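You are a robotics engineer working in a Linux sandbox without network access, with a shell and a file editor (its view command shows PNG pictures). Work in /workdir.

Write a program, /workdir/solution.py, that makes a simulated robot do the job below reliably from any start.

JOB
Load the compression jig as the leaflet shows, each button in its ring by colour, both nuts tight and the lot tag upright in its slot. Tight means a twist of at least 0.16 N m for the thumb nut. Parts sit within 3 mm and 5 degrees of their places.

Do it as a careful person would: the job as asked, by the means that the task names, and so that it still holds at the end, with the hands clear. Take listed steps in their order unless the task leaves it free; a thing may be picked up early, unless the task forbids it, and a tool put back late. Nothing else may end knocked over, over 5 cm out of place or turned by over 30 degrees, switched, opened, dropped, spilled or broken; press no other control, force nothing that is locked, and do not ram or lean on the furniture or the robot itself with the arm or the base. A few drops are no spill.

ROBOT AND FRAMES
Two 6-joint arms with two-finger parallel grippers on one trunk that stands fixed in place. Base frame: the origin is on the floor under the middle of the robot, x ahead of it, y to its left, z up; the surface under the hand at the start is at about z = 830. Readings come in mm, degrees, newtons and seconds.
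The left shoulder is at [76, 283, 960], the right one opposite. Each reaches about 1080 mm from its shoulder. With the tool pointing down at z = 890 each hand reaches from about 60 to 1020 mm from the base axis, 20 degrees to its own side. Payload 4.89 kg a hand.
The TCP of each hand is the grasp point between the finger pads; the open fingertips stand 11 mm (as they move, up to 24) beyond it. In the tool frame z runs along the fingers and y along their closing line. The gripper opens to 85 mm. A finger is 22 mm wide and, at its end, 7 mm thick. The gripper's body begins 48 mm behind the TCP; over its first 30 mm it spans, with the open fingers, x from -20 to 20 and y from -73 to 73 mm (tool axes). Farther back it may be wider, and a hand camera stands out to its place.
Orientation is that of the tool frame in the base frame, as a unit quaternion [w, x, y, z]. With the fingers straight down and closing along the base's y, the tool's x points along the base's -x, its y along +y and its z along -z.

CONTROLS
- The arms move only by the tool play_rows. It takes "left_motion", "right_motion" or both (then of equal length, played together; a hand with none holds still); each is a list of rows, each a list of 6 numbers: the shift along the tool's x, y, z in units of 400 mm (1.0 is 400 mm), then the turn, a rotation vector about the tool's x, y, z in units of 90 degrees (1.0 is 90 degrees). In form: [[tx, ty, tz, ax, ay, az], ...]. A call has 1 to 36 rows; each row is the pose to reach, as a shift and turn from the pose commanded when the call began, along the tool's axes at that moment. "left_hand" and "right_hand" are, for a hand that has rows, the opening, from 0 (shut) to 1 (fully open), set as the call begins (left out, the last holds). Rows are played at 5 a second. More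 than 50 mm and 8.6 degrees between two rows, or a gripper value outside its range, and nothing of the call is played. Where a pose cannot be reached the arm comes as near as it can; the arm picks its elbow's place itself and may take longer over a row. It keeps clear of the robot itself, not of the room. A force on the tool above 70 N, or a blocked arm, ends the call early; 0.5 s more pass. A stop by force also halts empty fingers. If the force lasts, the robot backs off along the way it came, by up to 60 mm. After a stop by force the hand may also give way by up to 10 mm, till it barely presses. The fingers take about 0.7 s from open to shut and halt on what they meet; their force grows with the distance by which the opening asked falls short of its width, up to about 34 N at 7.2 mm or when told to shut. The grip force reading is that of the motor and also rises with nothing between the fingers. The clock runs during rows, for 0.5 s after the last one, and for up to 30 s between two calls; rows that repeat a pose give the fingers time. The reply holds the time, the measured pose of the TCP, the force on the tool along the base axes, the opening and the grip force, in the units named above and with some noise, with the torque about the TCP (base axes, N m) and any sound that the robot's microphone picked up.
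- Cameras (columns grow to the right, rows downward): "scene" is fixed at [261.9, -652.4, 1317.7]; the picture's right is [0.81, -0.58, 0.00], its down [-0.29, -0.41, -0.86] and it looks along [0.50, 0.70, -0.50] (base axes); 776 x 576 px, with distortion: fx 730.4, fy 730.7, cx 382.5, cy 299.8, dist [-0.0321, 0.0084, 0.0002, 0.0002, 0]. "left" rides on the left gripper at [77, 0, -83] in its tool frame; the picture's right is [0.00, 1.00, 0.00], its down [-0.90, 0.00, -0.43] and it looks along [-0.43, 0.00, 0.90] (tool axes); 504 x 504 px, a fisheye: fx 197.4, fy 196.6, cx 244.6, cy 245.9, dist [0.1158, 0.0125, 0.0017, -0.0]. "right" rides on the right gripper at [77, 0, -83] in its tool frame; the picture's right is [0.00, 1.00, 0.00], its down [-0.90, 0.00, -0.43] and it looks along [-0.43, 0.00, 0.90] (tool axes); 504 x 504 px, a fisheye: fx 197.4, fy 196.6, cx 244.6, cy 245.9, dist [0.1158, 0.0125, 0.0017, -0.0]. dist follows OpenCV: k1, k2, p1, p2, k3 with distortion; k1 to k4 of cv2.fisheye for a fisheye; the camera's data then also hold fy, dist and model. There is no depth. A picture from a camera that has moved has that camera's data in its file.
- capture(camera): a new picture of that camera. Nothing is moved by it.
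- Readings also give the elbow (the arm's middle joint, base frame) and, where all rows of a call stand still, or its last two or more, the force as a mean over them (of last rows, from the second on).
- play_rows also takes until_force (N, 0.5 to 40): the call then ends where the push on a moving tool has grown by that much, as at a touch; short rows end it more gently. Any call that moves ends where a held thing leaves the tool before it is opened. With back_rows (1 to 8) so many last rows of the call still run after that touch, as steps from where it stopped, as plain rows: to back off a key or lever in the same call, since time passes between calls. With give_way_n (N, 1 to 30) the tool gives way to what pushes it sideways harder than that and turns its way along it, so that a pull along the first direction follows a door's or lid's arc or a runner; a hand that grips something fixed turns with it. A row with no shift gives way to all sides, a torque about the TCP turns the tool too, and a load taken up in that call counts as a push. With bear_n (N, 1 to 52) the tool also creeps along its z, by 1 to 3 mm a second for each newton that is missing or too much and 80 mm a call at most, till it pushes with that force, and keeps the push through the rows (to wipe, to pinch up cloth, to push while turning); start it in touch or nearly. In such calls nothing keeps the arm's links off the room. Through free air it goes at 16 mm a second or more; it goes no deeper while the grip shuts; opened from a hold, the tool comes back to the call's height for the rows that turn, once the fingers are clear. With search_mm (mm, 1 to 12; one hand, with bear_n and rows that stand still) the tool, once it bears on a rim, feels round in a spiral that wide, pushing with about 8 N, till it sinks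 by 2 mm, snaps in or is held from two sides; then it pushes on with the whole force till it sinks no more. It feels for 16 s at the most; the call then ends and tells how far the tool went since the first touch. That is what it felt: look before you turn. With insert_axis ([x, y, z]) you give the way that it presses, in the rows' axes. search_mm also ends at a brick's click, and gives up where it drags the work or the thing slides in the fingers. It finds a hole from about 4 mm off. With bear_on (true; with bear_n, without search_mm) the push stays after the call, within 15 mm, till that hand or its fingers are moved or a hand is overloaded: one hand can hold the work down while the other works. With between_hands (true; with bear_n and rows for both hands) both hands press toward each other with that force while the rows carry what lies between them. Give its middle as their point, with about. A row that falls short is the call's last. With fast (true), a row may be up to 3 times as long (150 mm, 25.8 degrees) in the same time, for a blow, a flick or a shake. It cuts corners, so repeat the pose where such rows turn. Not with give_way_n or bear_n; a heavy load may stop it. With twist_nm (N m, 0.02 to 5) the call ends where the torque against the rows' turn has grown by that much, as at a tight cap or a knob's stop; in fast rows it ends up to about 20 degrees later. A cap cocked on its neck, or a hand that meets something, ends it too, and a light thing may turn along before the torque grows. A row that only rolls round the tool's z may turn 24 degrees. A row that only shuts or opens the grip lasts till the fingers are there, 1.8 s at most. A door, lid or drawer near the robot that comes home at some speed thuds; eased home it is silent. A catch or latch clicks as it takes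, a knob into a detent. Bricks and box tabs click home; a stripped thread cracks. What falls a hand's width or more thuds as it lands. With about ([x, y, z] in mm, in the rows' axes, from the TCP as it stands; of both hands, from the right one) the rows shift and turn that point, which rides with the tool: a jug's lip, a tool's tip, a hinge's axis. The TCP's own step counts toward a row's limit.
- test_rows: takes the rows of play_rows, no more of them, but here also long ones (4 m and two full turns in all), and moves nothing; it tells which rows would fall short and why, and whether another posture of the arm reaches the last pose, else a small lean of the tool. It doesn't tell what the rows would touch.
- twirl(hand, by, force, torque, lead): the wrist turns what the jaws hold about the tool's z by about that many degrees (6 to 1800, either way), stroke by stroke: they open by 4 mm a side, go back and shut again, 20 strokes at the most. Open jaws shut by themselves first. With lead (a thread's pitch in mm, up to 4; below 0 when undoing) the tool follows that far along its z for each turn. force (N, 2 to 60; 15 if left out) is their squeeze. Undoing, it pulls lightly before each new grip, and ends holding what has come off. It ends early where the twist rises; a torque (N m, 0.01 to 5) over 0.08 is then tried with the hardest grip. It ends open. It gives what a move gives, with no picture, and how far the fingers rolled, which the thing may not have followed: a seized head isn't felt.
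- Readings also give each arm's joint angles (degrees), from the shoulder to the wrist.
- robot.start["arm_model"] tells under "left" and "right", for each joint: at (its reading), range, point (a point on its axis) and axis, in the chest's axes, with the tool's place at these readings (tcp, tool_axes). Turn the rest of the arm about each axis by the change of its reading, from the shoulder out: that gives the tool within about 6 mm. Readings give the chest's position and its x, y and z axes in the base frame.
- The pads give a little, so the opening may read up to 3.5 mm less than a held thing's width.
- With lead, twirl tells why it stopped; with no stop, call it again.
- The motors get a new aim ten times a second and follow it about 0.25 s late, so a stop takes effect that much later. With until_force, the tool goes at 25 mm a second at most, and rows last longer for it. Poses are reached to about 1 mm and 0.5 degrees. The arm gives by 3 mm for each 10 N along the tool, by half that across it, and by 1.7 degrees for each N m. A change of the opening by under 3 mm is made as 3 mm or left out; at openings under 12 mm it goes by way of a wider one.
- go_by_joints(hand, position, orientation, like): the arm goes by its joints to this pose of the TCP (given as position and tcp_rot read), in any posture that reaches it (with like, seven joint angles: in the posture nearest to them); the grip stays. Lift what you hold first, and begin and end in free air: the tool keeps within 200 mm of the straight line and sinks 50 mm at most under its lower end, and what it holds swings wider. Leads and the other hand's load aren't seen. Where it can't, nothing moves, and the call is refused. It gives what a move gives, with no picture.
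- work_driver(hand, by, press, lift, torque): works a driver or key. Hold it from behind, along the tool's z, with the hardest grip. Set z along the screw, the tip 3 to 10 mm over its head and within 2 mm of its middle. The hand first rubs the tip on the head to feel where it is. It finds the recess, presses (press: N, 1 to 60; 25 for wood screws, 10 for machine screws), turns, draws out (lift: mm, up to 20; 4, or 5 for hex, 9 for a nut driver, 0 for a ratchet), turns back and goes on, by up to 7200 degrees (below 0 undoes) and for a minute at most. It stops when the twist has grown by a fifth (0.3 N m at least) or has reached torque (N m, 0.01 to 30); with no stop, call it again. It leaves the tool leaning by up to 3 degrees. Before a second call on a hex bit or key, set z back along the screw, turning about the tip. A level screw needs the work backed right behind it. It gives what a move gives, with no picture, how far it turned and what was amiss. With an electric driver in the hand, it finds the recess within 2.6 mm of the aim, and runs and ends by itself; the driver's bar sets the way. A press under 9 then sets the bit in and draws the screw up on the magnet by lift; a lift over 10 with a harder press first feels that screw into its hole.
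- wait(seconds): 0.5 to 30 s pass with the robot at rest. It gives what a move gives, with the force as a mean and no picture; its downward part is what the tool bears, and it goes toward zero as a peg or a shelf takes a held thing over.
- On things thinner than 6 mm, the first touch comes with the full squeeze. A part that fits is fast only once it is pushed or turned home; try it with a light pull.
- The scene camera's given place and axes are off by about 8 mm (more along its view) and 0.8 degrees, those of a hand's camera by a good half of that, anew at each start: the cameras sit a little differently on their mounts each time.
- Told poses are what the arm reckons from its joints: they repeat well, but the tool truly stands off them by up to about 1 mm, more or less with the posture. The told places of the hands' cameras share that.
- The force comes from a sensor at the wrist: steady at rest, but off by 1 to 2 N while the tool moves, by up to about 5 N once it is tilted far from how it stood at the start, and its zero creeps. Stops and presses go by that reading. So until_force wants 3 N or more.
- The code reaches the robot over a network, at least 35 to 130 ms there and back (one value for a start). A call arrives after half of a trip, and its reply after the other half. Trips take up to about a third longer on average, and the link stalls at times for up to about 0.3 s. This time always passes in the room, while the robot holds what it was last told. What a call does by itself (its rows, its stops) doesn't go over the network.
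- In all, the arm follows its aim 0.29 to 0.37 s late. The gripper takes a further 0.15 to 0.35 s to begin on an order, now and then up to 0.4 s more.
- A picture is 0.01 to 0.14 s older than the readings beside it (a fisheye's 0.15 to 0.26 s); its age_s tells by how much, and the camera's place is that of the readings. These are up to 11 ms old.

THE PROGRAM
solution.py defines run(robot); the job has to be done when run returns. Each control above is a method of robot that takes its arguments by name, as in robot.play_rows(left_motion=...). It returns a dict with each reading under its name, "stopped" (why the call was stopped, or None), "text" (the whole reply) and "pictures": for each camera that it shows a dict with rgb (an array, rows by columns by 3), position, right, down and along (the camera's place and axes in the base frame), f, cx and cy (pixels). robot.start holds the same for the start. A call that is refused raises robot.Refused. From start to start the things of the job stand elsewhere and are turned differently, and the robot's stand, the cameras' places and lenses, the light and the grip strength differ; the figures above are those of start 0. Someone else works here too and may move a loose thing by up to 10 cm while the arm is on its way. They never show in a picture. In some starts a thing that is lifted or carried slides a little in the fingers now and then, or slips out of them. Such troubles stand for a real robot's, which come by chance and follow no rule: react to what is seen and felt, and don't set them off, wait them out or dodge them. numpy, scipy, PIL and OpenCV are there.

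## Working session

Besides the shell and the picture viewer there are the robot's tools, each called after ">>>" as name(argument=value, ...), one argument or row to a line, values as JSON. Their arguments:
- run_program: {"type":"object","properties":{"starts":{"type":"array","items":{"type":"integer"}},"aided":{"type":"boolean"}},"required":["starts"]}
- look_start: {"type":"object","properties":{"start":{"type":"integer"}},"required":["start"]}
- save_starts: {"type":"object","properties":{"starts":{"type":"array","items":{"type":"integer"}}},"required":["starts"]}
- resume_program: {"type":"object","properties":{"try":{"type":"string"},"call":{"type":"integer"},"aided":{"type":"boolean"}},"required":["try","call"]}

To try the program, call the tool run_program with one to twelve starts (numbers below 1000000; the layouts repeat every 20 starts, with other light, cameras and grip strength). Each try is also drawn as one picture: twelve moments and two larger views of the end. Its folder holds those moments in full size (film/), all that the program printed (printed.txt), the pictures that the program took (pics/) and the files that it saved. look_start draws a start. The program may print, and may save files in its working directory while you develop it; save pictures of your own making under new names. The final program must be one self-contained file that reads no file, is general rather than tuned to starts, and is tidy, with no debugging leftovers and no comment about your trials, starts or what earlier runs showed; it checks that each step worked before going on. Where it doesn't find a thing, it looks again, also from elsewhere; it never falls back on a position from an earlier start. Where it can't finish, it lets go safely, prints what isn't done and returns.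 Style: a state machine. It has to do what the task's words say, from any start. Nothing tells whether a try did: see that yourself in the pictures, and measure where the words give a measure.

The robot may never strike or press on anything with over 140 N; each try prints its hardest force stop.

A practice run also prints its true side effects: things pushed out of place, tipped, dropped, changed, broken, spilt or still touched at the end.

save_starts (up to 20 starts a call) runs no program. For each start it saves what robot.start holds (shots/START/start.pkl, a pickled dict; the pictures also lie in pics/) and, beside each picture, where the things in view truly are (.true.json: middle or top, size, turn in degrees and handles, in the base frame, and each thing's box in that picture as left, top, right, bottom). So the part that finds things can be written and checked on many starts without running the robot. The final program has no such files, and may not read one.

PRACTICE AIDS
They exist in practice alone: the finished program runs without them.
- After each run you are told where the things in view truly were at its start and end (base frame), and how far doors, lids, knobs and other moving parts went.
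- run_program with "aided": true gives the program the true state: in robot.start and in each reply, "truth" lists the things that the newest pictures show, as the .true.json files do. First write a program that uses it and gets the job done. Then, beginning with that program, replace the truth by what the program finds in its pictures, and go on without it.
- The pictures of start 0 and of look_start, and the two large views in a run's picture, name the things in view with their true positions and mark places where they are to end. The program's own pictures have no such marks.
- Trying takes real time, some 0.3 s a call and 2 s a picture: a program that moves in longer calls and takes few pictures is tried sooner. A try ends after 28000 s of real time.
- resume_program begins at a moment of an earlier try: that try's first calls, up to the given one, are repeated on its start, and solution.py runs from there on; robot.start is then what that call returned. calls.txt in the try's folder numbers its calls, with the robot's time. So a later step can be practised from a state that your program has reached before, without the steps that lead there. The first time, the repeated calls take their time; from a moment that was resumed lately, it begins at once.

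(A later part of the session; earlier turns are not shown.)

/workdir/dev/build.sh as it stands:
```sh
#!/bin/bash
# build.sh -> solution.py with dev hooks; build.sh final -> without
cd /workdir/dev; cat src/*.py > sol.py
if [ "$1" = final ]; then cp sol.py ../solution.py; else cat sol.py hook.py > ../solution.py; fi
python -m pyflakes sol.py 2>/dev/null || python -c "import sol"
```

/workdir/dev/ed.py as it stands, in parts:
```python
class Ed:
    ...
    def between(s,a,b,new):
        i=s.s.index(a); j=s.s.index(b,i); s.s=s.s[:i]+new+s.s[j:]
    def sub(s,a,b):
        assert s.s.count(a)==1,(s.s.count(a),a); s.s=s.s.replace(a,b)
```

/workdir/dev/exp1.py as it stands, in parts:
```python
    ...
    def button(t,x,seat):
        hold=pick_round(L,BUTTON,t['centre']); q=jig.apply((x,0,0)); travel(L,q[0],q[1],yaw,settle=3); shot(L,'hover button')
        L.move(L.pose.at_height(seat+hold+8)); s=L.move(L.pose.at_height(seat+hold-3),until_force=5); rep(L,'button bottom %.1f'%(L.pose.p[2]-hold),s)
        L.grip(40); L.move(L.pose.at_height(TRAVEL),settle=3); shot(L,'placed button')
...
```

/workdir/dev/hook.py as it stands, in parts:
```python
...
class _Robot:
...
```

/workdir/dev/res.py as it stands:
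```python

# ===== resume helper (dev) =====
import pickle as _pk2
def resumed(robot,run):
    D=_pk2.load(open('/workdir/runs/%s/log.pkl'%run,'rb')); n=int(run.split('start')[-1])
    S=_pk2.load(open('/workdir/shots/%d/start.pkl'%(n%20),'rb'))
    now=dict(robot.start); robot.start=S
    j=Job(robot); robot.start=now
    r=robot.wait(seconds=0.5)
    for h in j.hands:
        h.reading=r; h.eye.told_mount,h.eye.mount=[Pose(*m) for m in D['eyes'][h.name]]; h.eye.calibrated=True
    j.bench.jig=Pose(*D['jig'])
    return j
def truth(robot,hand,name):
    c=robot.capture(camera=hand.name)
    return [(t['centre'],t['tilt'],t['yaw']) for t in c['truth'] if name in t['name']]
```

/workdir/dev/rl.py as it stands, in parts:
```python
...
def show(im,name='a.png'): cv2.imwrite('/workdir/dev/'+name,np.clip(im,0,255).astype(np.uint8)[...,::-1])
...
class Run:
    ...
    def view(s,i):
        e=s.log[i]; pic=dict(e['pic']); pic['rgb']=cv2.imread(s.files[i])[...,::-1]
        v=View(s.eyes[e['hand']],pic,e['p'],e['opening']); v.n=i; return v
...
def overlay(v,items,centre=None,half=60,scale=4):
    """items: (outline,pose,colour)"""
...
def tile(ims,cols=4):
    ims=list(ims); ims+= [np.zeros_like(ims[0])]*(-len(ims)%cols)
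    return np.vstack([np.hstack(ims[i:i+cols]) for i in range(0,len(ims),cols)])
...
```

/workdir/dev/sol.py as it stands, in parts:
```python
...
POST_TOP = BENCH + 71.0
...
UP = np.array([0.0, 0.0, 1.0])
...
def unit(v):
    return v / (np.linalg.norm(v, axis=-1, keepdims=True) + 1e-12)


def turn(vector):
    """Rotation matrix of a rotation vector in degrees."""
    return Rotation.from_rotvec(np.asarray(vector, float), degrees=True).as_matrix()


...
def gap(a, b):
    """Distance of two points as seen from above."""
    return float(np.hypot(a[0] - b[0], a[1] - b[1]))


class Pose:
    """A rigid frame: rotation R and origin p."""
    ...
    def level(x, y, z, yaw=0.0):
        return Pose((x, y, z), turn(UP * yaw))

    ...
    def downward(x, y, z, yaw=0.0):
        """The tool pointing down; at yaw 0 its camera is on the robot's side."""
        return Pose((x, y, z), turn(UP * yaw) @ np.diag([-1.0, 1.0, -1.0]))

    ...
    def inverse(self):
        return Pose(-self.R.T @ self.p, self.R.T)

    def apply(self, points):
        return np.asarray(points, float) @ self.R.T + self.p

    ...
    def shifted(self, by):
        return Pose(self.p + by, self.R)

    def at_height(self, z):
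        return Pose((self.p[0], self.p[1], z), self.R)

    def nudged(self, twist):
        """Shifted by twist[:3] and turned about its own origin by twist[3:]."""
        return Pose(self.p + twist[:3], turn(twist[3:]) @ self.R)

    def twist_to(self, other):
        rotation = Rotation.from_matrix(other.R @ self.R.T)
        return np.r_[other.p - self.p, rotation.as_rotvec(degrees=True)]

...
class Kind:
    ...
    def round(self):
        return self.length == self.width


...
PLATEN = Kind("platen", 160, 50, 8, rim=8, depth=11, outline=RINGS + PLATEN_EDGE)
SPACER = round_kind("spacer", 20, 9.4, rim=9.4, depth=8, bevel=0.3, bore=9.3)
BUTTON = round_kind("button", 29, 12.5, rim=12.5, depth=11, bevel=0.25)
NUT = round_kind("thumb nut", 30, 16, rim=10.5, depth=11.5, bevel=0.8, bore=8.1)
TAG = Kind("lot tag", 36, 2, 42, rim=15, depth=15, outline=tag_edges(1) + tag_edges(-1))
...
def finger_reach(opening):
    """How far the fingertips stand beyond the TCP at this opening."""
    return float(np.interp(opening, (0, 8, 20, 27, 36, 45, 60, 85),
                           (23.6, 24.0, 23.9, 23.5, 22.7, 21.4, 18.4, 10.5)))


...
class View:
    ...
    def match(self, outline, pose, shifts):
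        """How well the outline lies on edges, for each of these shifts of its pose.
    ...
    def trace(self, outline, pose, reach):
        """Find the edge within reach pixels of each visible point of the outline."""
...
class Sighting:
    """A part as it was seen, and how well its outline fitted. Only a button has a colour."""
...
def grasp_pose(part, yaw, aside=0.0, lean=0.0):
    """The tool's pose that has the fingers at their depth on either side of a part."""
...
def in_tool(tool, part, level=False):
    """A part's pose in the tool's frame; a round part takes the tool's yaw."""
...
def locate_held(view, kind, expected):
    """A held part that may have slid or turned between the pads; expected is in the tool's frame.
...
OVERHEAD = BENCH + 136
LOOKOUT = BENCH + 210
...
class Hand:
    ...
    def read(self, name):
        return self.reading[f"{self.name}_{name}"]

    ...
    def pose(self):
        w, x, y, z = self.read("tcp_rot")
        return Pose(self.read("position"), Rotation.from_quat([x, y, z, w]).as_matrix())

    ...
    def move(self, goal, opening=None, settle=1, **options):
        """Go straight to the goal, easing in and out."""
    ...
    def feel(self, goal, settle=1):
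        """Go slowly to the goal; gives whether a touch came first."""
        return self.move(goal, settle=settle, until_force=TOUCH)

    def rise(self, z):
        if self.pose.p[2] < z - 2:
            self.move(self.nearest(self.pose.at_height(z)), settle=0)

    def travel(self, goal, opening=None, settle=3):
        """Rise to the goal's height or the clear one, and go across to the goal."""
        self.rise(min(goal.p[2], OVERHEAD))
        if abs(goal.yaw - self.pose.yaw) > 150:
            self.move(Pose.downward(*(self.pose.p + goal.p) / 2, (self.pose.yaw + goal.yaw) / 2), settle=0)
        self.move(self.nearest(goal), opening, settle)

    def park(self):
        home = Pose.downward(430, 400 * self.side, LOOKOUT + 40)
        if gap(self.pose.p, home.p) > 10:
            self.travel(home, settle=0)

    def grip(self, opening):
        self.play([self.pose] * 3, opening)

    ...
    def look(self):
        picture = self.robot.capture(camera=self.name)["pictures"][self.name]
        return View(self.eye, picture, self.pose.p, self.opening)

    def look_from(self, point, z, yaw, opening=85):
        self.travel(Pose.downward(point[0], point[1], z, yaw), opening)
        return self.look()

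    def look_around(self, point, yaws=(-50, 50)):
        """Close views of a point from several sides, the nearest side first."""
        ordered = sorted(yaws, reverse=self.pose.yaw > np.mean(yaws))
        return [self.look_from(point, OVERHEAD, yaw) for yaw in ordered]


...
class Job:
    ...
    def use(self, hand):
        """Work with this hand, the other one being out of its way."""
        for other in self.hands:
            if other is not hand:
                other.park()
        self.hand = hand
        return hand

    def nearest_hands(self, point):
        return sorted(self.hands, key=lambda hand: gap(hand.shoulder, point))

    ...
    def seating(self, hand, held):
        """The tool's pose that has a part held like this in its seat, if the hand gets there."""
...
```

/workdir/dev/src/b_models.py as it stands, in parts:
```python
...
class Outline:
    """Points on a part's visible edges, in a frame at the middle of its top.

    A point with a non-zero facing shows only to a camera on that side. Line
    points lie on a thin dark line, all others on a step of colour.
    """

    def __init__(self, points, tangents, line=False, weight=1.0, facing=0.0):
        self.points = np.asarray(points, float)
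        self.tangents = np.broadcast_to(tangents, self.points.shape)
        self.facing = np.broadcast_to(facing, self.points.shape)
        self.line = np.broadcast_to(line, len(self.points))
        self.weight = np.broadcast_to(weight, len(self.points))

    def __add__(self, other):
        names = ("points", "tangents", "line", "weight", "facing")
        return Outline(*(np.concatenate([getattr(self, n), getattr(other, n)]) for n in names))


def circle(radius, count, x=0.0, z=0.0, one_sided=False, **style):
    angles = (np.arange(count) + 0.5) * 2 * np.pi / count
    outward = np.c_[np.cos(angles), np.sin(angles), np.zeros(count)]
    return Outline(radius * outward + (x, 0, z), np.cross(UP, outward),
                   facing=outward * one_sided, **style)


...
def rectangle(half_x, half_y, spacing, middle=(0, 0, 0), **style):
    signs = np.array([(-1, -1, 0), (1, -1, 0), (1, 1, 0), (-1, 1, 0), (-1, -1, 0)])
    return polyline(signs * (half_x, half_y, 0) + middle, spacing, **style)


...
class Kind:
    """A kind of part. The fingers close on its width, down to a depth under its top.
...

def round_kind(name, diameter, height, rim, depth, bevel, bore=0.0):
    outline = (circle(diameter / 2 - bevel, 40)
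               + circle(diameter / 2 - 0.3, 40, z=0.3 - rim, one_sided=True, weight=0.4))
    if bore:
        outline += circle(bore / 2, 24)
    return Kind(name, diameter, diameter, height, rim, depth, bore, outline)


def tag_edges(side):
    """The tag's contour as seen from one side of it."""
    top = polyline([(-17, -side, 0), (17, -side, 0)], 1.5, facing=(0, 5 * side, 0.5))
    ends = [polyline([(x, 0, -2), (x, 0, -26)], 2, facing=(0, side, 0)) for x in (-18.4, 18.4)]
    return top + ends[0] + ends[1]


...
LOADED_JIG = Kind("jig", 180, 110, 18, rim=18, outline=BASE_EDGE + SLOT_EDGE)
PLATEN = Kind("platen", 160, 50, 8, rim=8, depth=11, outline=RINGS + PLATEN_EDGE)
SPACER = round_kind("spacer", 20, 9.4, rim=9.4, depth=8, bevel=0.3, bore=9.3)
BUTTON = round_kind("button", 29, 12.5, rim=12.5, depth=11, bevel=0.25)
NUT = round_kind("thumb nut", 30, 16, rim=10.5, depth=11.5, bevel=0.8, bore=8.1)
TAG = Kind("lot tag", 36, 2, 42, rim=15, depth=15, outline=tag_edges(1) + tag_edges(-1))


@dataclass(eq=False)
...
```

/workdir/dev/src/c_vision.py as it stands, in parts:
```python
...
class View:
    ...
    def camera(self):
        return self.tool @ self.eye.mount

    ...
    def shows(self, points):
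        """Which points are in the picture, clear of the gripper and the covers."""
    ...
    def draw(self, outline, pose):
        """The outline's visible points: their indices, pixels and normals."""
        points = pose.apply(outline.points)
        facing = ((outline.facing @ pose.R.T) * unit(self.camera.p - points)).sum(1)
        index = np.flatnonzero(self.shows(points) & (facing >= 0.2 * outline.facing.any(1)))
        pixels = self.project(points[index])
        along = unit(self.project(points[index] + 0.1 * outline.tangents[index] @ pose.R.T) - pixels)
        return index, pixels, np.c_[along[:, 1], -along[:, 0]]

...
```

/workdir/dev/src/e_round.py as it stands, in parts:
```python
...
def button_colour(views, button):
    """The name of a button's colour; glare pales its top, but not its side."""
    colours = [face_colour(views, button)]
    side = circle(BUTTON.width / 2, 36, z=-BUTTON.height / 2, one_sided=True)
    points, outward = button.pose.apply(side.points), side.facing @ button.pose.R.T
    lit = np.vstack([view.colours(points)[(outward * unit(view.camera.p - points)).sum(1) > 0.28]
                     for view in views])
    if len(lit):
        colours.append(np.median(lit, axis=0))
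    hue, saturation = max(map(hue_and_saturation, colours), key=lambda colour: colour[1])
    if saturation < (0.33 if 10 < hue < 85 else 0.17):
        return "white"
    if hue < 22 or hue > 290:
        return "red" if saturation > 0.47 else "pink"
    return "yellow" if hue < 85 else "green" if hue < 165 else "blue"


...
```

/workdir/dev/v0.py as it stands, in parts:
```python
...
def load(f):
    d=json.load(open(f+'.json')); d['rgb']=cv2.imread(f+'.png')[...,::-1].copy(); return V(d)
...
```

```bash
cd /workdir/dev
tail -1 ../runs/027_start42/calls.txt; cat > exp5.py <<'E'
def run(robot):
    R=_Robot(robot); j=resumed(R,'021_start42'); _S['job']=j
    B,A=j.hands; s=B.side
    held=Pose((6,0,finger_reach(36)-2),np.diag([-1,1,-1.]))
    robot.capture(camera='right')
    F=Pose((560,0,1020),turn((-45*0,0,0))@np.c_[unit(np.array([0,s,1.])),(-s,0,0),unit(np.array([0,-s,1.]))])
    print(np.linalg.det(F.R))
    A.travel(F@held.inverse()); print(A.pose.p,A.pose.twist_to(F@held.inverse()),A.read('joint angles'),truth(robot,A,'tag'))
    take=Pose(F.apply((21-15+finger_reach(2),0,-1)),turn((-45*s,0,0))@Pose.downward(0,0,0).R)
    print(take.R[:,2],-F.R[:,0])
    B.travel(take@Pose((0,0,-70)),16); print(B.pose.twist_to(take@Pose((0,0,-70))),truth(robot,B,'tag'))
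    print(B.feel(take,settle=2),B.pose.twist_to(take),truth(robot,B,'tag'))
    robot.capture(camera='scene')
    B.grip(0); print(B.opening,B.read('contact_force'),truth(robot,B,'tag'))
    A.grip(50); print(B.opening,truth(robot,B,'tag'))
    A.move(A.pose@Pose((0,0,-70))); A.park()
    j.step=j.steps[-1]; j.part=Sighting(TAG,Pose.level(0,0,880),1)
    for lean in (0,12,24,34,-12,-24,-34,-42,42):
        j.held=in_tool(grasp_pose(j.part,0,lean=0),j.part)
    B.travel(Pose.downward(600,200,1000)); print(B.pose.p,truth(robot,B,'tag'),j.held.p,j.seating(B,j.held))
E
cat sol.py hook.py res.py exp5.py > ../solution.py
```

```text
386 1187.1 s capture
```

>>> resume_program(
  try="027_start42",
  call=386,
  aided=true,
)

```text
start 42: the program ran to its end; ended at 1214 s after 17 calls; force stops 0; side effects: sj tag is still touched; picture: runs/028_start42/film.png
truly, at the start (base frame, mm): compression jig middle [828.0, 187.0, 865.0], turned 171.0 degrees; steel spacer middle [592.0, 283.0, 835.0], turned 141.0 degrees; steel spacer middle [699.0, 469.0, 843.0], turned 144.0 degrees; test button middle [937.0, 433.0, 836.0], turned -107.0 degrees; test button middle [779.0, 408.0, 844.0], turned 61.0 degrees; test button middle [635.0, 486.0, 836.0], turned -96.0 degrees; platen middle [773.0, -62.0, 850.0], turned -97.0 degrees; steel spacer middle [606.0, 107.0, 835.0], turned -97.0 degrees; steel spacer middle [631.0, 47.0, 835.0], turned 75.0 degrees; test button middle [798.0, 325.0, 844.0], turned -90.0 degrees; test button middle [867.0, 352.0, 844.0], turned 5.0 degrees; test button middle [857.0, 574.0, 836.0], turned 105.0 degrees; platen middle [861.0, -72.0, 850.0], turned -97.0 degrees; lot tag middle [854.0, -197.0, 859.0],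 turned -7.0 degrees; thumb nut middle [722.0, -253.0, 838.0], turned -95.0 degrees; thumb nut middle [815.0, -303.0, 838.0], turned -174.0 degrees
truly, at the end (base frame, mm): compression jig middle [828.0, 187.0, 865.0], turned 171.0 degrees; steel spacer middle [763.0, 197.0, 853.0], turned 102.0 degrees; steel spacer middle [762.0, 197.0, 873.0], turned 56.0 degrees; platen middle [828.0, 187.0, 885.0], turned 172.0 degrees; test button middle [863.0, 181.0, 875.0], turned -98.0 degrees; test button middle [828.0, 187.0, 875.0], turned -3.0 degrees; test button middle [792.0, 193.0, 875.0], turned 95.0 degrees; platen middle [828.0, 187.0, 864.0], turned -9.0 degrees; lot tag middle [600.0, 199.0, 970.0], turned 0.0 degrees; thumb nut middle [893.0, 177.0, 898.0], turned -161.0 degrees; thumb nut middle [763.0, 197.0, 898.0], turned 129.0 degrees; parts board middle [790.0, 390.0, 834.0], turned -90.0 degrees; parts board middle [806.0, -91.0, 840.0], turned -97.0 degrees; table sign middle [1000.0, 280.0, 885.0], turned 94.0 degrees
truly, parts that move: first island drawer slides from 0 (shut) to 360 (open) mm: 0 at the start, 0 to 0 on the way, 0 at the end
0.9999999999985855
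[ 560.1  -10.9 1038.2] [-0.1  0.5  0.7  0.  -0.1  0. ] [11.4, 12.7, 0.0, 105.4, 129.3, 46.1, -74.0] [([560.0, 1.0, 1019.0], 45, 0.0)]
[ 0.  -0.7 -0.7] [-0.  -0.7 -0.7]
[-0.1  0.1  0.3  0.  -0.1  0.1] [([560.0, 1.0, 1019.0], 45, 0.0)]
False [-0.3 -0.5 -0.4  0.  -0.1  0.1] [([560.0, 1.0, 1019.0], 45, 0.0)]
2.5 [0.5, -0.3, -1.7] [([560.0, 1.0, 1019.0], 45, 0.0)]
2.5 [([560.0, 1.0, 1019.0], 45, 0.0)]
[ 600.7  199.2 1000.6] [([600.0, 199.0, 970.0], 0, 0.0)] [0.  0.  8.7] <<run_path>.Pose object at 0x7f67de2a73b0>
```

```bash
cd /workdir/dev
tail -1 ../runs/021_start48/calls.txt; cat > exp6.py <<'E'
def run(robot):
    R=_Robot(robot); j=resumed(R,'021_start48'); _S['job']=j
    B,A=j.hands
    seat=j.bench.jig@j.steps[-1].seat
    g=grasp_pose(Sighting(TAG,seat,1),seat.yaw)
    for off,ang in ((0,6),(1.5,0),(0,-12),(-3,0)):
        A.travel(g.at_height(OVERHEAD),26); A.feel(g); A.grip(0)
        foot=seat@Pose((0,0,-42))
        goal=foot@Pose((0,off,0.5),turn((ang,0,0)))@foot.inverse()@g
        A.move(goal); print(off,ang,A.pose.twist_to(goal),A.read('contact_force'),truth(robot,A,'tag'))
        A.grip(24); print('   ',truth(robot,A,'tag'))
        A.rise(OVERHEAD); print('   ',truth(robot,A,'tag'))
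E
cat sol.py hook.py res.py exp6.py > ../solution.py
```

```text
379 1187.4 s play_rows
```

>>> resume_program(
  try="021_start48",
  call=379,
  aided=true,
)

```text
start 48: the program ran to its end; ended at 1242 s after 40 calls; force stops 0; side effects: none; picture: runs/029_start48/film.png
truly, at the start (base frame, mm): compression jig middle [708.0, 97.0, 865.0], turned 57.0 degrees; steel spacer middle [868.0, 100.0, 835.0], turned -38.0 degrees; steel spacer middle [532.0, 207.0, 835.0], turned 30.0 degrees; test button middle [843.0, 382.0, 844.0], turned -99.0 degrees; test button middle [770.0, 363.0, 844.0], turned -90.0 degrees; test button middle [804.0, 520.0, 836.0], turned 172.0 degrees; platen middle [738.0, -175.0, 850.0], turned -89.0 degrees; steel spacer middle [725.0, 420.0, 843.0], turned -107.0 degrees; steel spacer middle [475.0, 335.0, 835.0], turned -17.0 degrees; test button middle [770.0, 298.0, 844.0], turned -90.0 degrees; test button middle [843.0, 211.0, 836.0], turned -63.0 degrees; test button middle [818.0, 445.0, 844.0], turned -100.0 degrees; platen middle [826.0, -174.0, 850.0], turned -89.0 degrees; lot tag middle [836.0, -299.0, 859.0], turned 1.0 degrees; thumb nut middle [538.0, -209.0, 838.0], turned 92.0 degrees; thumb nut middle [718.0, -306.0, 846.0], turned -123.0 degrees
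truly, at the end (base frame, mm): compression jig middle [708.0, 97.0, 865.0], turned 57.0 degrees; steel spacer middle [743.0, 153.0, 853.0], turned 19.0 degrees; steel spacer middle [743.0, 153.0, 873.0], turned 28.0 degrees; test button middle [689.0, 67.0, 854.0], turned 49.0 degrees; test button middle [707.0, 98.0, 854.0], turned -32.0 degrees; test button middle [727.0, 127.0, 854.0], turned -131.0 degrees; platen middle [708.0, 98.0, 885.0], turned 57.0 degrees; steel spacer middle [673.0, 41.0, 873.0], turned -49.0 degrees; steel spacer middle [672.0, 41.0, 853.0], turned 1.0 degrees; test button middle [689.0, 67.0, 875.0], turned -43.0 degrees; test button middle [708.0, 96.0, 875.0], turned -36.0 degrees; test button middle [727.0, 128.0, 875.0], turned -112.0 degrees; platen middle [708.0, 97.0, 864.0], turned 58.0 degrees; lot tag middle [714.0, 20.0, 869.0], turned 57.0 degrees; thumb nut middle [743.0, 153.0, 898.0], turned 136.0 degrees; thumb nut middle [672.0, 41.0, 898.0], turned -33.0 degrees
0 6 [-0.7  0.2 -5.8  0.2  0.1  0.1] [-2.4, -0.7, 9.5] [([715.0, 19.0, 869.0], 6, 57.0)]
    [([715.0, 19.0, 869.0], 6, 57.0)]
    [([715.0, 19.0, 869.0], 6, 57.0)]
1.5 0 [-0.7  0.7 -7.2  0.4  0.1  0. ] [-0.6, -1.9, 12.6] [([713.0, 20.0, 869.0], 1, 57.0)]
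    [([713.0, 20.0, 869.0], 0, 57.0)]
    [([713.0, 20.0, 869.0], 0, 57.0)]
0 -12 [-0.6  0.3 -7.4  0.1  0.6  0.2] [0.6, -3.2, 12.6] [([711.0, 22.0, 869.0], 10, 57.0)]
    [([712.0, 21.0, 869.0], 7, 57.0)]
    [([712.0, 21.0, 869.0], 7, 57.0)]
-3 0 [ 0.5 -1.3 -7.  -0.3 -0.   0. ] [-3.4, 0.6, 12.7] [([714.0, 20.0, 869.0], 1, 57.0)]
    [([714.0, 20.0, 869.0], 0, 57.0)]
    [([714.0, 20.0, 869.0], 0, 57.0)]
```

```bash
cd /workdir/dev
cat > held_data.py <<'E'
from rl import *
K={k.name:k for k in (SPACER,BUTTON,NUT,PLATEN,TAG)}
NAME={'spacer':'steel spacer','button':'test button','thumb nut':'thumb nut','platen':'platen','lot tag':'lot tag'}
def held_cases(pats=('018','019','020','021')):
    for p in pats:
      for d in sorted(glob.glob('/workdir/runs/%s_*'%p)):
        if not os.path.exists(d+'/log.pkl'): continue
        r=Run(d)
        for i,e in enumerate(r.log):
            if e['state']=='carry' and e['held'] is not None and e['truth']:
                v=r.view(i); k=K[e['kind']]
                T=[t for t in e['truth'] if t['name']==NAME[k.name] and gap(t['centre'],v.tool.p)<30 and t['centre'][2]>POST_TOP]
                if T: yield d[-11:],i,v,k,Pose(*e['held']),T[0]
E
cat > t4.py <<'E'
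from held_data import *
import collections
S=collections.defaultdict(list); bad=[]
for d,i,v,k,h,t in held_cases():
    ex=v.tool@h
    c0=ex.apply((0,0,-k.height/2))
    s=locate_held(v,k,h)
    c=s.pose.apply((0,0,-k.height/2))
    e0=(np.array(t['centre'])-c0)@v.tool.R; e=(np.array(t['centre'])-c)@v.tool.R
    S[k.name].append(np.r_[e0,e,s.score])
    if np.abs(e0).max()>2 or np.abs(e).max()>2 or t['tilt']>4: print(d,i,k.name,'prior err',e0.round(1),'fit err',e.round(1),'s %.2f'%s.score,'tilt',t['tilt'],round(s.pose.tilt)); bad.append(overlay(v,[(k.outline,s.pose,(255,0,0))],c0,half=40,scale=3))
for n,a in S.items(): a=np.array(a); print(n,len(a),'mean',a.mean(0),'sd',a.std(0),'min score',np.sort(a[:,6])[:4])
show(tile(bad[:18],6))
E
python t4.py
```

```text
019_start22 36 lot tag prior err [-1.  -0.1  0.3] fit err [ 7.  -0.1  0.3] s 0.00 tilt 1 0
019_start46 36 lot tag prior err [-0.2  0.2 -0.2] fit err [ 7.8  0.2 -0.2] s 0.00 tilt 0 0
019_start53 28 lot tag prior err [ 0.6  0.4 -0.1] fit err [ 8.6  0.4 -0.1] s 0.00 tilt 0 0
020_start47 108 lot tag prior err [ 0.  -0.  -0.2] fit err [ 8.  -0.  -0.2] s 0.00 tilt 0 0
020_start52 124 lot tag prior err [-0.  -0.2 -0.7] fit err [ 8.  -0.2 -0.7] s 0.00 tilt 0 0
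020_start55 129 lot tag prior err [0.3 0.3 0.2] fit err [8.3 0.3 0.2] s 0.00 tilt 0 0
020_start66 63 platen prior err [-1.2  0.1  6. ] fit err [-1.4  0.2  0.3] s 0.55 tilt 0 1
020_start66 76 spacer prior err [ 0.4  0.2 -0.8] fit err [ 0.5 -0.  -0.7] s 0.32 tilt 180 2
020_start66 119 lot tag prior err [ 1.  -0.7  0.3] fit err [ 8.9 -1.1  0.3] s 0.00 tilt 0 0
021_start40 62 spacer prior err [ 0.3 -0.4 -2.7] fit err [ 2.4 -0.7 -2.5] s 0.56 tilt 0 2
021_start40 87 platen prior err [-0.8 -0.5  2.8] fit err [-1.  -0.6  0.3] s 0.44 tilt 1 1
021_start40 95 thumb nut prior err [-6.1  0.2  1.7] fit err [-9.1  0.8  2. ] s 0.17 tilt 58 23
021_start41 28 spacer prior err [-0.1  0.5  0.2] fit err [-5.6  0.2  0. ] s 0.22 tilt 1 6
021_start41 31 spacer prior err [ 0.4  0.2 -0.3] fit err [-4.8  0.7 -0.3] s 0.17 tilt 1 1
021_start42 57 platen prior err [1.7 0.4 4.1] fit err [-1.9  0.4  3.1] s 0.30 tilt 1 1
021_start42 83 platen prior err [-0.5 -0.3  7.3] fit err [-5.  -0.8  6.3] s 0.36 tilt 1 4
021_start42 84 platen prior err [-4.4  0.1  6.2] fit err [0.3 0.6 0.1] s 0.57 tilt 1 1
021_start43 94 lot tag prior err [0.8 0.5 0.3] fit err [8.8 0.5 0.3] s 0.00 tilt 0 0
021_start44 129 lot tag prior err [ 0.   0.  -1.3] fit err [ 8.   0.  -1.3] s 0.00 tilt 0 0
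021_start48 94 lot tag prior err [-0.6 -0.1 -0.6] fit err [ 7.4 -0.1 -0.6] s 0.00 tilt 1 0
021_start48 105 lot tag prior err [-0.1  0.2 -0.2] fit err [ 7.9  0.2 -0.2] s 0.00 tilt 0 0
spacer 50 mean [-0.05 -0.03 -0.39  0.26 -0.08 -0.37  0.48] sd [0.57 0.36 0.49 1.3  0.5  0.52 0.16] min score [0.17 0.21 0.22 0.26]
button 82 mean [-0.12  0.04 -0.2  -0.15  0.04 -0.34  0.38] sd [0.47 0.4  0.48 0.54 0.52 0.42 0.07] min score [0.16 0.21 0.24 0.25]
platen 23 mean [-0.11  0.17  1.33 -0.09  0.12  0.52  0.49] sd [1.11 0.41 2.23 1.28 0.52 1.42 0.08] min score [0.3  0.36 0.39 0.4 ]
thumb nut 23 mean [-0.18  0.02 -0.02  0.   -0.03 -0.01  0.79] sd [1.37 0.43 0.51 2.01 0.58 0.53 0.14] min score [0.17 0.73 0.75 0.76]
lot tag 11 mean [ 0.07  0.05 -0.22  8.06  0.01 -0.21  0.  ] sd [0.56 0.32 0.48 0.55 0.41 0.48 0.  ] min score [0. 0. 0. 0.]
```

View /workdir/dev/a.png

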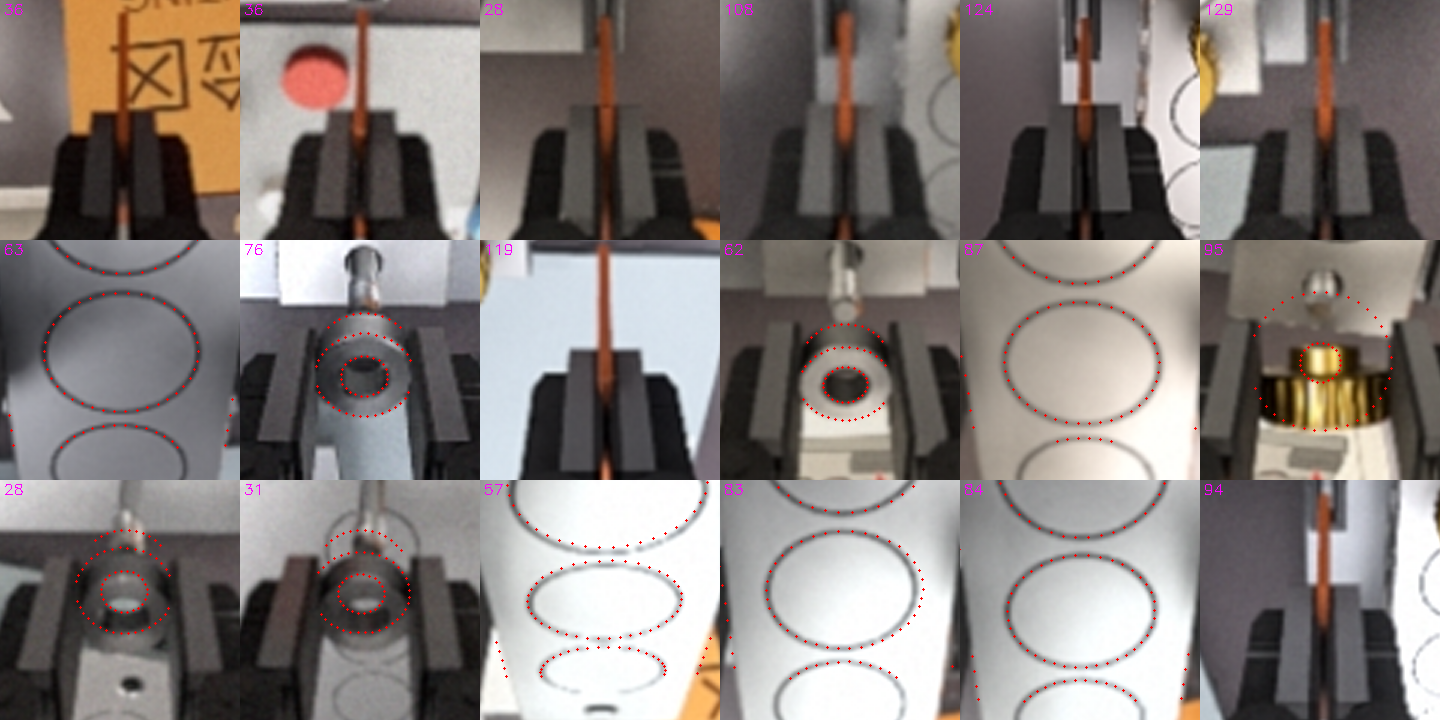

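```bash
cd /workdir/dev
grep -h "identify_round" ../runs/018*/trace.txt ../runs/02[01]*/trace.txt | grep spacer | awk '{for(i=1;i<=NF;i++) if($i=="tilt") t=$(i+1); if (t>5 || $NF<0.5) print}' | cut -c22-; cat > t5.py <<'E'
from rl import *
import re
ims=[]
for d in sorted(glob.glob('/workdir/runs/02[01]*')):
    r=Run(d); n=None
    for l in open(d+'/trace.txt'):
        m=re.match(r'== FIND .* view (\d+)',l)
        if m: n=int(m.group(1))
        m=re.match(r'\s+identify_round -> spacer\s+\[(.*)\] tilt (\d+) .* s (.*)',l)
        if m and (int(m.group(2))>5 or float(m.group(3))<0.5):
            p=np.array(m.group(1).split(),float)
            if len(ims)<24: ims+=[overlay(r.view(n+k),[],p,half=24,scale=4) for k in (0,1)]
show(tile(ims,8))
E
python t5.py
```

```text
 spacer  [690.  295.7 839.8] tilt 39 yaw 0.1 s 0.43
 spacer  [787.   75.5 833.7] tilt 17 yaw 1.5 s 0.74
 spacer  [694.1 356.9 837.8] tilt 29 yaw 2.9 s 0.54
 spacer  [636.1 124.9 837.9] tilt 37 yaw -7.3 s 0.37
 spacer  [581.7  25.7 856.7] tilt 27 yaw -0.0 s 0.17
 spacer  [581.9  25.3 856.8] tilt 33 yaw 4.3 s 0.16
 spacer  [581.8  25.4 856.1] tilt 28 yaw -0.0 s 0.17
 spacer  [581.9  25.7 856.3] tilt 28 yaw -0.0 s 0.19
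 spacer  [581.7  25.9 856.8] tilt 28 yaw 0.1 s 0.16
 spacer  [581.9  25.9 855.9] tilt 28 yaw 0.1 s 0.18
```

View /workdir/dev/a.png

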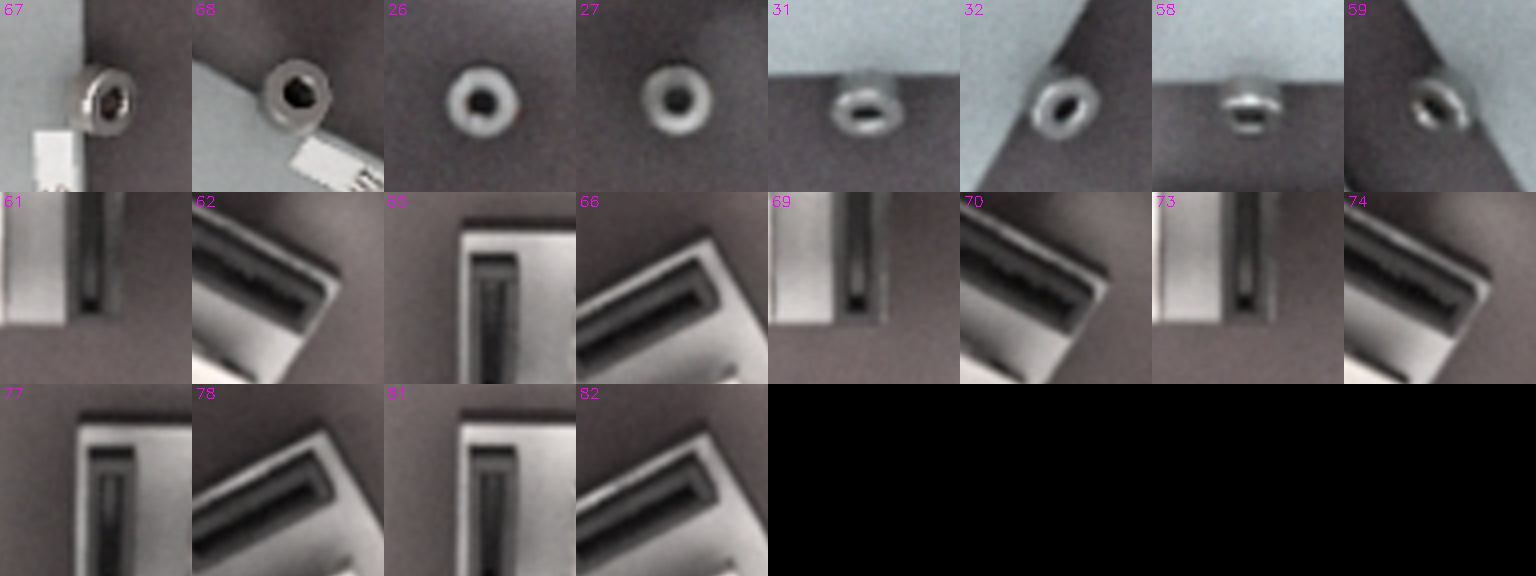

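```bash
cd /workdir/dev && cat ed.py; cp -r src src_021
cat > e1.py <<'E'
from ed import Ed
with Ed('b_models.py') as e:
    e.sub('''    """Points on a part's visible edges, in a frame at the middle of its top.

    A point with a non-zero facing shows only to a camera on that side. Line
    points lie on a thin dark line, all others on a step of colour.
    """''','''    """Points on a part's edges, in a frame at the middle of its top.

    facing holds two directions for each point: it shows to a camera on either
    side, or to any if both are zero. Line points lie on a thin dark line, all
    others on a step of colour.
    """''')
    e.sub("self.facing = np.broadcast_to(facing, self.points.shape)","self.facing = np.broadcast_to(facing, (len(self.points), 2, 3))")
    e.sub('''def circle(radius, count, x=0.0, z=0.0, one_sided=False, **style):
    angles''','''def circle(radius, count, x=0.0, z=0.0, side=False, end=0, **style):
    """A circle that shows from its side, from its upper (1) or lower (-1) end, or always."""
    angles''')
    e.sub('''    return Outline(radius * outward + (x, 0, z), np.cross(UP, outward),
                   facing=outward * one_sided, **style)''','''    facing = np.stack(np.broadcast_arrays(outward * side, UP * end), 1)
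    return Outline(radius * outward + (x, 0, z), np.cross(UP, outward), facing=facing, **style)''')
    e.between('def round_kind(','def tag_edges','''def round_kind(name, diameter, height, rim, depth, bevel, bore=0.0, hub=0.0):
    outline = (circle(diameter / 2 - bevel, 40, side=True, end=1)
               + circle(diameter / 2 - 0.3, 40, z=0.3 - rim, side=True, end=-1, weight=0.4))
    if bore:
        outline += circle(bore / 2, 24, end=1) + circle(bore / 2, 24, z=-height, end=-1)
    if hub:
        outline += circle(hub / 2, 24, z=-height, end=-1, weight=0.4)
    return Kind(name, diameter, diameter, height, rim, depth, bore, outline)


''')
    e.sub("rim=8, depth=11,","rim=8, depth=15,")
    e.sub("bevel=0.8, bore=8.1)","bevel=0.8, bore=8.1, hub=14)")
    e.sub('''outline=tag_edges(1) + tag_edges(-1))
''','''outline=tag_edges(1) + tag_edges(-1))
FALLEN_TAG = Kind("lot tag", 42, 36, 2, rim=2, depth=2, outline=rectangle(21, 18, 2))  # x toward its top
''')
with Ed('c_vision.py') as e:
    e.sub('''        facing = ((outline.facing @ pose.R.T) * unit(self.camera.p - points)).sum(1)
        index = np.flatnonzero(self.shows(points) & (facing >= 0.2 * outline.facing.any(1)))''','''        facing = ((outline.facing @ pose.R.T) * unit(self.camera.p - points)[:, None]).sum(2).max(1)
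        index = np.flatnonzero(self.shows(points) & (facing >= 0.2 * outline.facing.any((1, 2))))''')
with Ed('e_round.py') as e:
    e.sub('''z=-BUTTON.height / 2, one_sided=True)
    points, outward = button.pose.apply(side.points), side.facing @ button.pose.R.T''','''z=-BUTTON.height / 2, side=True)
    points, outward = button.pose.apply(side.points), side.facing[:, 0] @ button.pose.R.T''')
E
python e1.py; ./build.sh; sed -n 1,40p u2.py
```

```text
class Ed:
    def __init__(s,p): s.p='/workdir/dev/src/'+p; s.s=open(s.p).read()
    def __enter__(s): return s
    def __exit__(s,t,*a):
        if t is None: open(s.p,'w').write(s.s)
    def between(s,a,b,new):
        i=s.s.index(a); j=s.s.index(b,i); s.s=s.s[:i]+new+s.s[j:]
    def sub(s,a,b):
        assert s.s.count(a)==1,(s.s.count(a),a); s.s=s.s.replace(a,b)
# survey precision / recall
from rl import *
KN={'steel spacer':'spacer','test button':'button','thumb nut':'thumb nut','lot tag':'lot tag','platen':'platen'}
def evaluate(name,views,jig,T):
    b=Bench(); b.jig=jig; t0=time.process_time()
    b.stock=[Sighting(PLATEN,Pose.level(*t['centre'][:2],854,t['yaw']),1) for t in T if t['name']=='platen']
    found=loose_parts(views,b.floors_at)
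    used=set(); out=[]; sc=[]
    for t in T:
        if t['name'] in('platen','compression jig'): continue
        m=[f for f in found if gap(f.middle,t['centre'])<8]
        if not m: out.append('MISS %s %s t%d'%(t['name'],t['centre'],t['tilt'])); continue
        used.add(m[0]); sc.append((round(m[0].score,2),m[0].kind.name[:3],t['tilt']))
        if m[0].kind.name!=KN[t['name']] or abs(m[0].pose.tilt-t['tilt'])>12: out.append('WRONG %s t%d as %s'%(t['name'],t['tilt'],F(m[0])))
    out+=['FP '+F(f) for f in found if f not in used]
    print(name,'cpu %.0f'%(time.process_time()-t0),'low',[(float(a),b,c) for a,b,c in sorted(sc)[:3]],''.join(sorted(f.colour[0] for f in found if f.colour and f in used))); 
    for o in out: print("    ",o)
    sys.stdout.flush()
def truth(r):
    T={}
    for e in r.log:
        if e['state']=='survey':
            for t in e['truth'] or []: T[(t['name'],tuple(t['centre']))]=t
    return list(T.values()) or r.truth0()
def one(d):
    r=Run(d); V=[r.view(i) for i,e in enumerate(r.log) if e['state']=='survey']
    evaluate(d[-11:],[v for v in V if v.tool.p[2]>1030],r.jig,truth(r))
if __name__=='__main__':
    from multiprocessing import Pool
    cv2.setNumThreads(1)
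    ds=[d for a in sys.argv[1:] for d in sorted(glob.glob('/workdir/runs/%s*'%a))]
    with Pool(2) as P: P.map(one,ds,1)
```

```bash
cd /workdir/dev && cat >> res.py <<'E'
def dump(j):
    _pk2.dump(dict(log=_LOG,eyes={h.name:[(m.p,m.R) for m in(h.eye.told_mount,h.eye.mount)] for h in j.hands},jig=(j.bench.jig.p,j.bench.jig.R)),open('log.pkl','wb'))
E
cat > exp7.py <<'E'
RUN='RUNNAME'
def run(robot):
    R=_Robot(robot); j=resumed(R,RUN); _S['job']=j; rng=np.random.default_rng(int(RUN[-2:]))
    T=json.load(open('/workdir/shots/%d/pics/000_scene.true.json'%(int(RUN.split('start')[-1])%20)))['things']
    K={'steel spacer':SPACER,'test button':BUTTON,'thumb nut':NUT}
    def now(h,name,p):
        _S['state']='peek'; h.look(); return min((t for t in _S['truth'] if t['name']==name),key=lambda t:gap(t['centre'],p))
    def quarter(h,k,c,yaw,edge):
        # turn the part by 90 degrees about the closing axis
        r=k.width/2; floor=c[2]-(r if edge else k.height/2)
        zc=floor+(r if edge else (k.height-k.rim/2))
        def tool(z,lean): return Pose.downward(c[0],c[1],z,yaw)@Pose(R=turn((0,lean,0)))@Pose((0,0,-(finger_reach(k.width)-d)))
        d=min(6,(zc-floor-1-11*np.sin(np.radians(35)))/np.cos(np.radians(35)))
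        g=tool(zc,-35); h.travel(g.at_height(OVERHEAD),k.width+14); h.feel(g); h.grip(0); h.rise(OVERHEAD-20)
        p=tool(floor+(k.rim/2 if edge else r),55); h.travel(p.at_height(OVERHEAD-20)); h.feel(p.shifted(-1*UP)); h.grip(k.width+12); h.rise(OVERHEAD)
    def looks(h,name,p):
        t=now(h,name,p); print(name,t['centre'],t['tilt'],t['yaw']); c=np.array(t['centre'])
        x,y=c[:2]+rng.uniform(-45,45,2); _S['state']=('search',name,t['centre'],t['tilt'],t['yaw'])
        for dx,dy,yaw in ((-60,-10,90),(40,-10,90),(40,0,0),(40,10,-90),(-60,10,-90)): h.look_from((min(x,800)+dx,y+dy),LOOKOUT-30,yaw)
        _S['state']=('close',name,t['centre'],t['tilt'],t['yaw']); h.look_around(c,(-90,-30,30,90))
    try:
        left=Counter({'steel spacer':2,'test button':2,'thumb nut':2})
        for t in sorted(T,key=lambda t:t['centre'][0]):
            if t['name'] in K and t['tilt']<3 and left[t['name']]:
                left[t['name']]-=1; k=K[t['name']]; h=j.use(j.nearest_hands(t['centre'])[0])
                h.travel(Pose.downward(*t['centre'][:2],OVERHEAD),85); t=now(h,t['name'],t['centre'])
                yaw=rng.uniform(-70,70)
                quarter(h,k,np.array(t['centre']),yaw,False)
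                if k is NUT and left[t['name']]:
                    h.travel(Pose.downward(*t['centre'][:2],OVERHEAD),85); t=now(h,t['name'],t['centre'])
                    quarter(h,k,np.array(t['centre']),yaw,True)
                h.travel(Pose.downward(*t['centre'][:2],OVERHEAD),85); looks(h,t['name'],t['centre'])
        t=[t for t in T if t['name']=='lot tag'][0]; h=j.use(j.hands[1]); c=np.array(t['centre'])
        g=grasp_pose(Sighting(TAG,Pose.level(c[0],c[1],880,t['yaw']),1),t['yaw'])
        h.travel(g.at_height(OVERHEAD),16); h.feel(g); h.grip(0); h.rise(OVERHEAD-20)
        h.move(h.pose.nudged(np.r_[-40,rng.uniform(-20,40),0,rng.choice([-15,15]),0,rng.uniform(-60,60)])); h.grip(40); h.travel(Pose.downward(*c[:2],LOOKOUT),85); looks(h,'lot tag',c)
    finally: dump(j)
import json
E
for r in 021_start41 021_start44 021_start48; do grep -m1 -A1 "== FIND" ../runs/$r/trace.txt | tail -1 | cut -c1-12; done; cat sol.py hook.py res.py exp7.py | sed 's/RUNNAME/021_start41/' > ../solution.py
```

```text
   58 play_ 
   58 play_ 
   66 play_ 
```

>>> resume_program(
  try="021_start41",
  call=57,
  aided=true,
)

```text
start 41: the program crashed; ended at 180 s after 25 calls; force stops 0; side effects: none; picture: runs/030_start41/film.png
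truly, at the start (base frame, mm): compression jig middle [710.0, -13.0, 865.0], turned 102.0 degrees; steel spacer middle [539.0, 215.0, 835.0], turned 75.0 degrees; steel spacer middle [540.0, 22.0, 835.0], turned -112.0 degrees; test button middle [810.0, 141.0, 836.0], turned -85.0 degrees; test button middle [698.0, 240.0, 844.0], turned -90.0 degrees; test button middle [632.0, 364.0, 840.0], turned 84.0 degrees; platen middle [654.0, -230.0, 850.0], turned -90.0 degrees; steel spacer middle [583.0, 30.0, 835.0], turned -162.0 degrees; steel spacer middle [793.0, 410.0, 835.0], turned -2.0 degrees; test button middle [657.0, 126.0, 843.0], turned -142.0 degrees; test button middle [742.0, 135.0, 844.0], turned 103.0 degrees; test button middle [687.0, 361.0, 841.0], turned 131.0 degrees; platen middle [742.0, -230.0, 850.0], turned -90.0 degrees; lot tag middle [750.0, -355.0, 859.0], turned 0.0 degrees; thumb nut middle [457.0, -252.0, 838.0], turned -14.0 degrees; thumb nut middle [692.0, -428.0, 838.0], turned -162.0 degrees
truly, at the end (base frame, mm): 
Traceback (most recent call last):
  File "solution.py", line 1558, in run
    h.travel(Pose.downward(*t['centre'][:2],OVERHEAD),85); looks(h,t['name'],t['centre'])
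                                                           ~~~~~^^^^^^^^^^^^^^^^^^^^^^^^^
  File "solution.py", line 1543, in looks
    t=now(h,name,p); print(name,t['centre'],t['tilt'],t['yaw']); c=np.array(t['centre'])
  File "solution.py", line 1533, in now
    _S['state']='peek'; h.look(); return min((t for t in _S['truth'] if t['name']==name),key=lambda t:gap(t['centre'],p))
                                         ~~~^^^^^^^^^^^^^^^^^^^^^^^^^^^^^^^^^^^^^^^^^^^^^^^^^^^^^^^^^^^^^^^^^^^^^^^^^^^^^
ValueError: min() iterable argument is empty
```

```bash
cd /workdir/dev && cut -c1-170 ../runs/030_start41/trace.txt | tail -24; python - <<'E'
from rl import *
r=Run('030'); show(np.hstack([r.view(i).image for i in range(3)]))
for e in r.log: print([(t['name'],t['centre'],t['tilt']) for t in e['truth'] if 'nut' in t['name']])
E
```

```text
   1 wait r [ 430.3 -399.9 1081.4] w 85.3 F [0.2 0.2 0. ]   
   2 play_ l [670.2 -50.  966.7] w 85.3 F [-0.2  0.1 -0.6]   
   3 play_ l [ 431.   400.2 1079.8] w 85.3 F [ 0.2 -0.7  0. ]   
   4 play_ r [ 455.7 -251.2  966.7] w 85.3 F [ 0.  -0.6  0.1]   
   6 play_ r [ 452.  -262.   966.1] w 44.5 F [0.6 0.7 1.4]   
   7 play_ r [ 452.4 -261.1  856.2] w 44.5 F [0.3 1.1 1.6] {'until_force': 4.0}  
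   8 play_ r [ 452.4 -261.1  856.3] w 29.2 F [0.7 1.2 2.1]   
   9 play_ r [ 452.3 -261.3  946.3] w 29.2 F [0.3 0.8 0.4]   
   10 play_ r [ 464.3 -237.9  945.8] w 29.2 F [ 0.  -1.2 -2.5]   
   11 play_ r [ 464.  -238.3  854.7] w 29.2 F [-0.3 -1.1 -1.3] {'until_force': 4.0}  
   12 play_ r [ 464.1 -238.3  854.7] w 42.5 F [-0.3 -1.2 -1.6]   
   13 play_ r [ 464.  -238.1  966.1] w 42.5 F [-0.3 -1.  -2.1]   
   14 play_ r [ 457.1 -252.2  966.1] w 85.3 F [-0.1 -0.1 -0.2]   
   16 play_ r [ 453.9 -264.4  966.3] w 44.5 F [0.8 0.8 1.2]   
   17 play_ r [ 453.4 -264.6  859.2] w 44.5 F [0.5 0.7 1.6] {'until_force': 4.0}  
   18 play_ r [ 453.4 -264.6  859.2] w 29.2 F [0.3 0.9 1.8]   
   19 play_ r [ 453.2 -264.6  945.5] w 29.2 F [0.8 0.9 0.6]   
   20 play_ r [ 464.5 -243.   946. ] w 29.2 F [-0.3 -1.1 -2.4]   
   21 play_ r [ 464.6 -243.9  852.5] w 29.2 F [-0.6 -1.2 -0.2] {'until_force': 4.0}  TOUCH
   22 play_ r [ 464.6 -243.9  852.5] w 42.5 F [-0.1 -0.6 -1.5]   
   23 play_ r [ 464.8 -243.7  966.3] w 42.5 F [ 0.  -0.8 -1.7]   
   24 play_ r [ 458.  -255.8  965.5] w 85.3 F [ 0.1 -0.4  0.2]   
[('thumb nut', [457.0, -252.0, 838.0], 0), ('thumb nut', [692.0, -428.0, 838.0], 0)]
[('thumb nut', [458.0, -256.0, 845.0], 90), ('thumb nut', [692.0, -428.0, 838.0], 0)]
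[]
```

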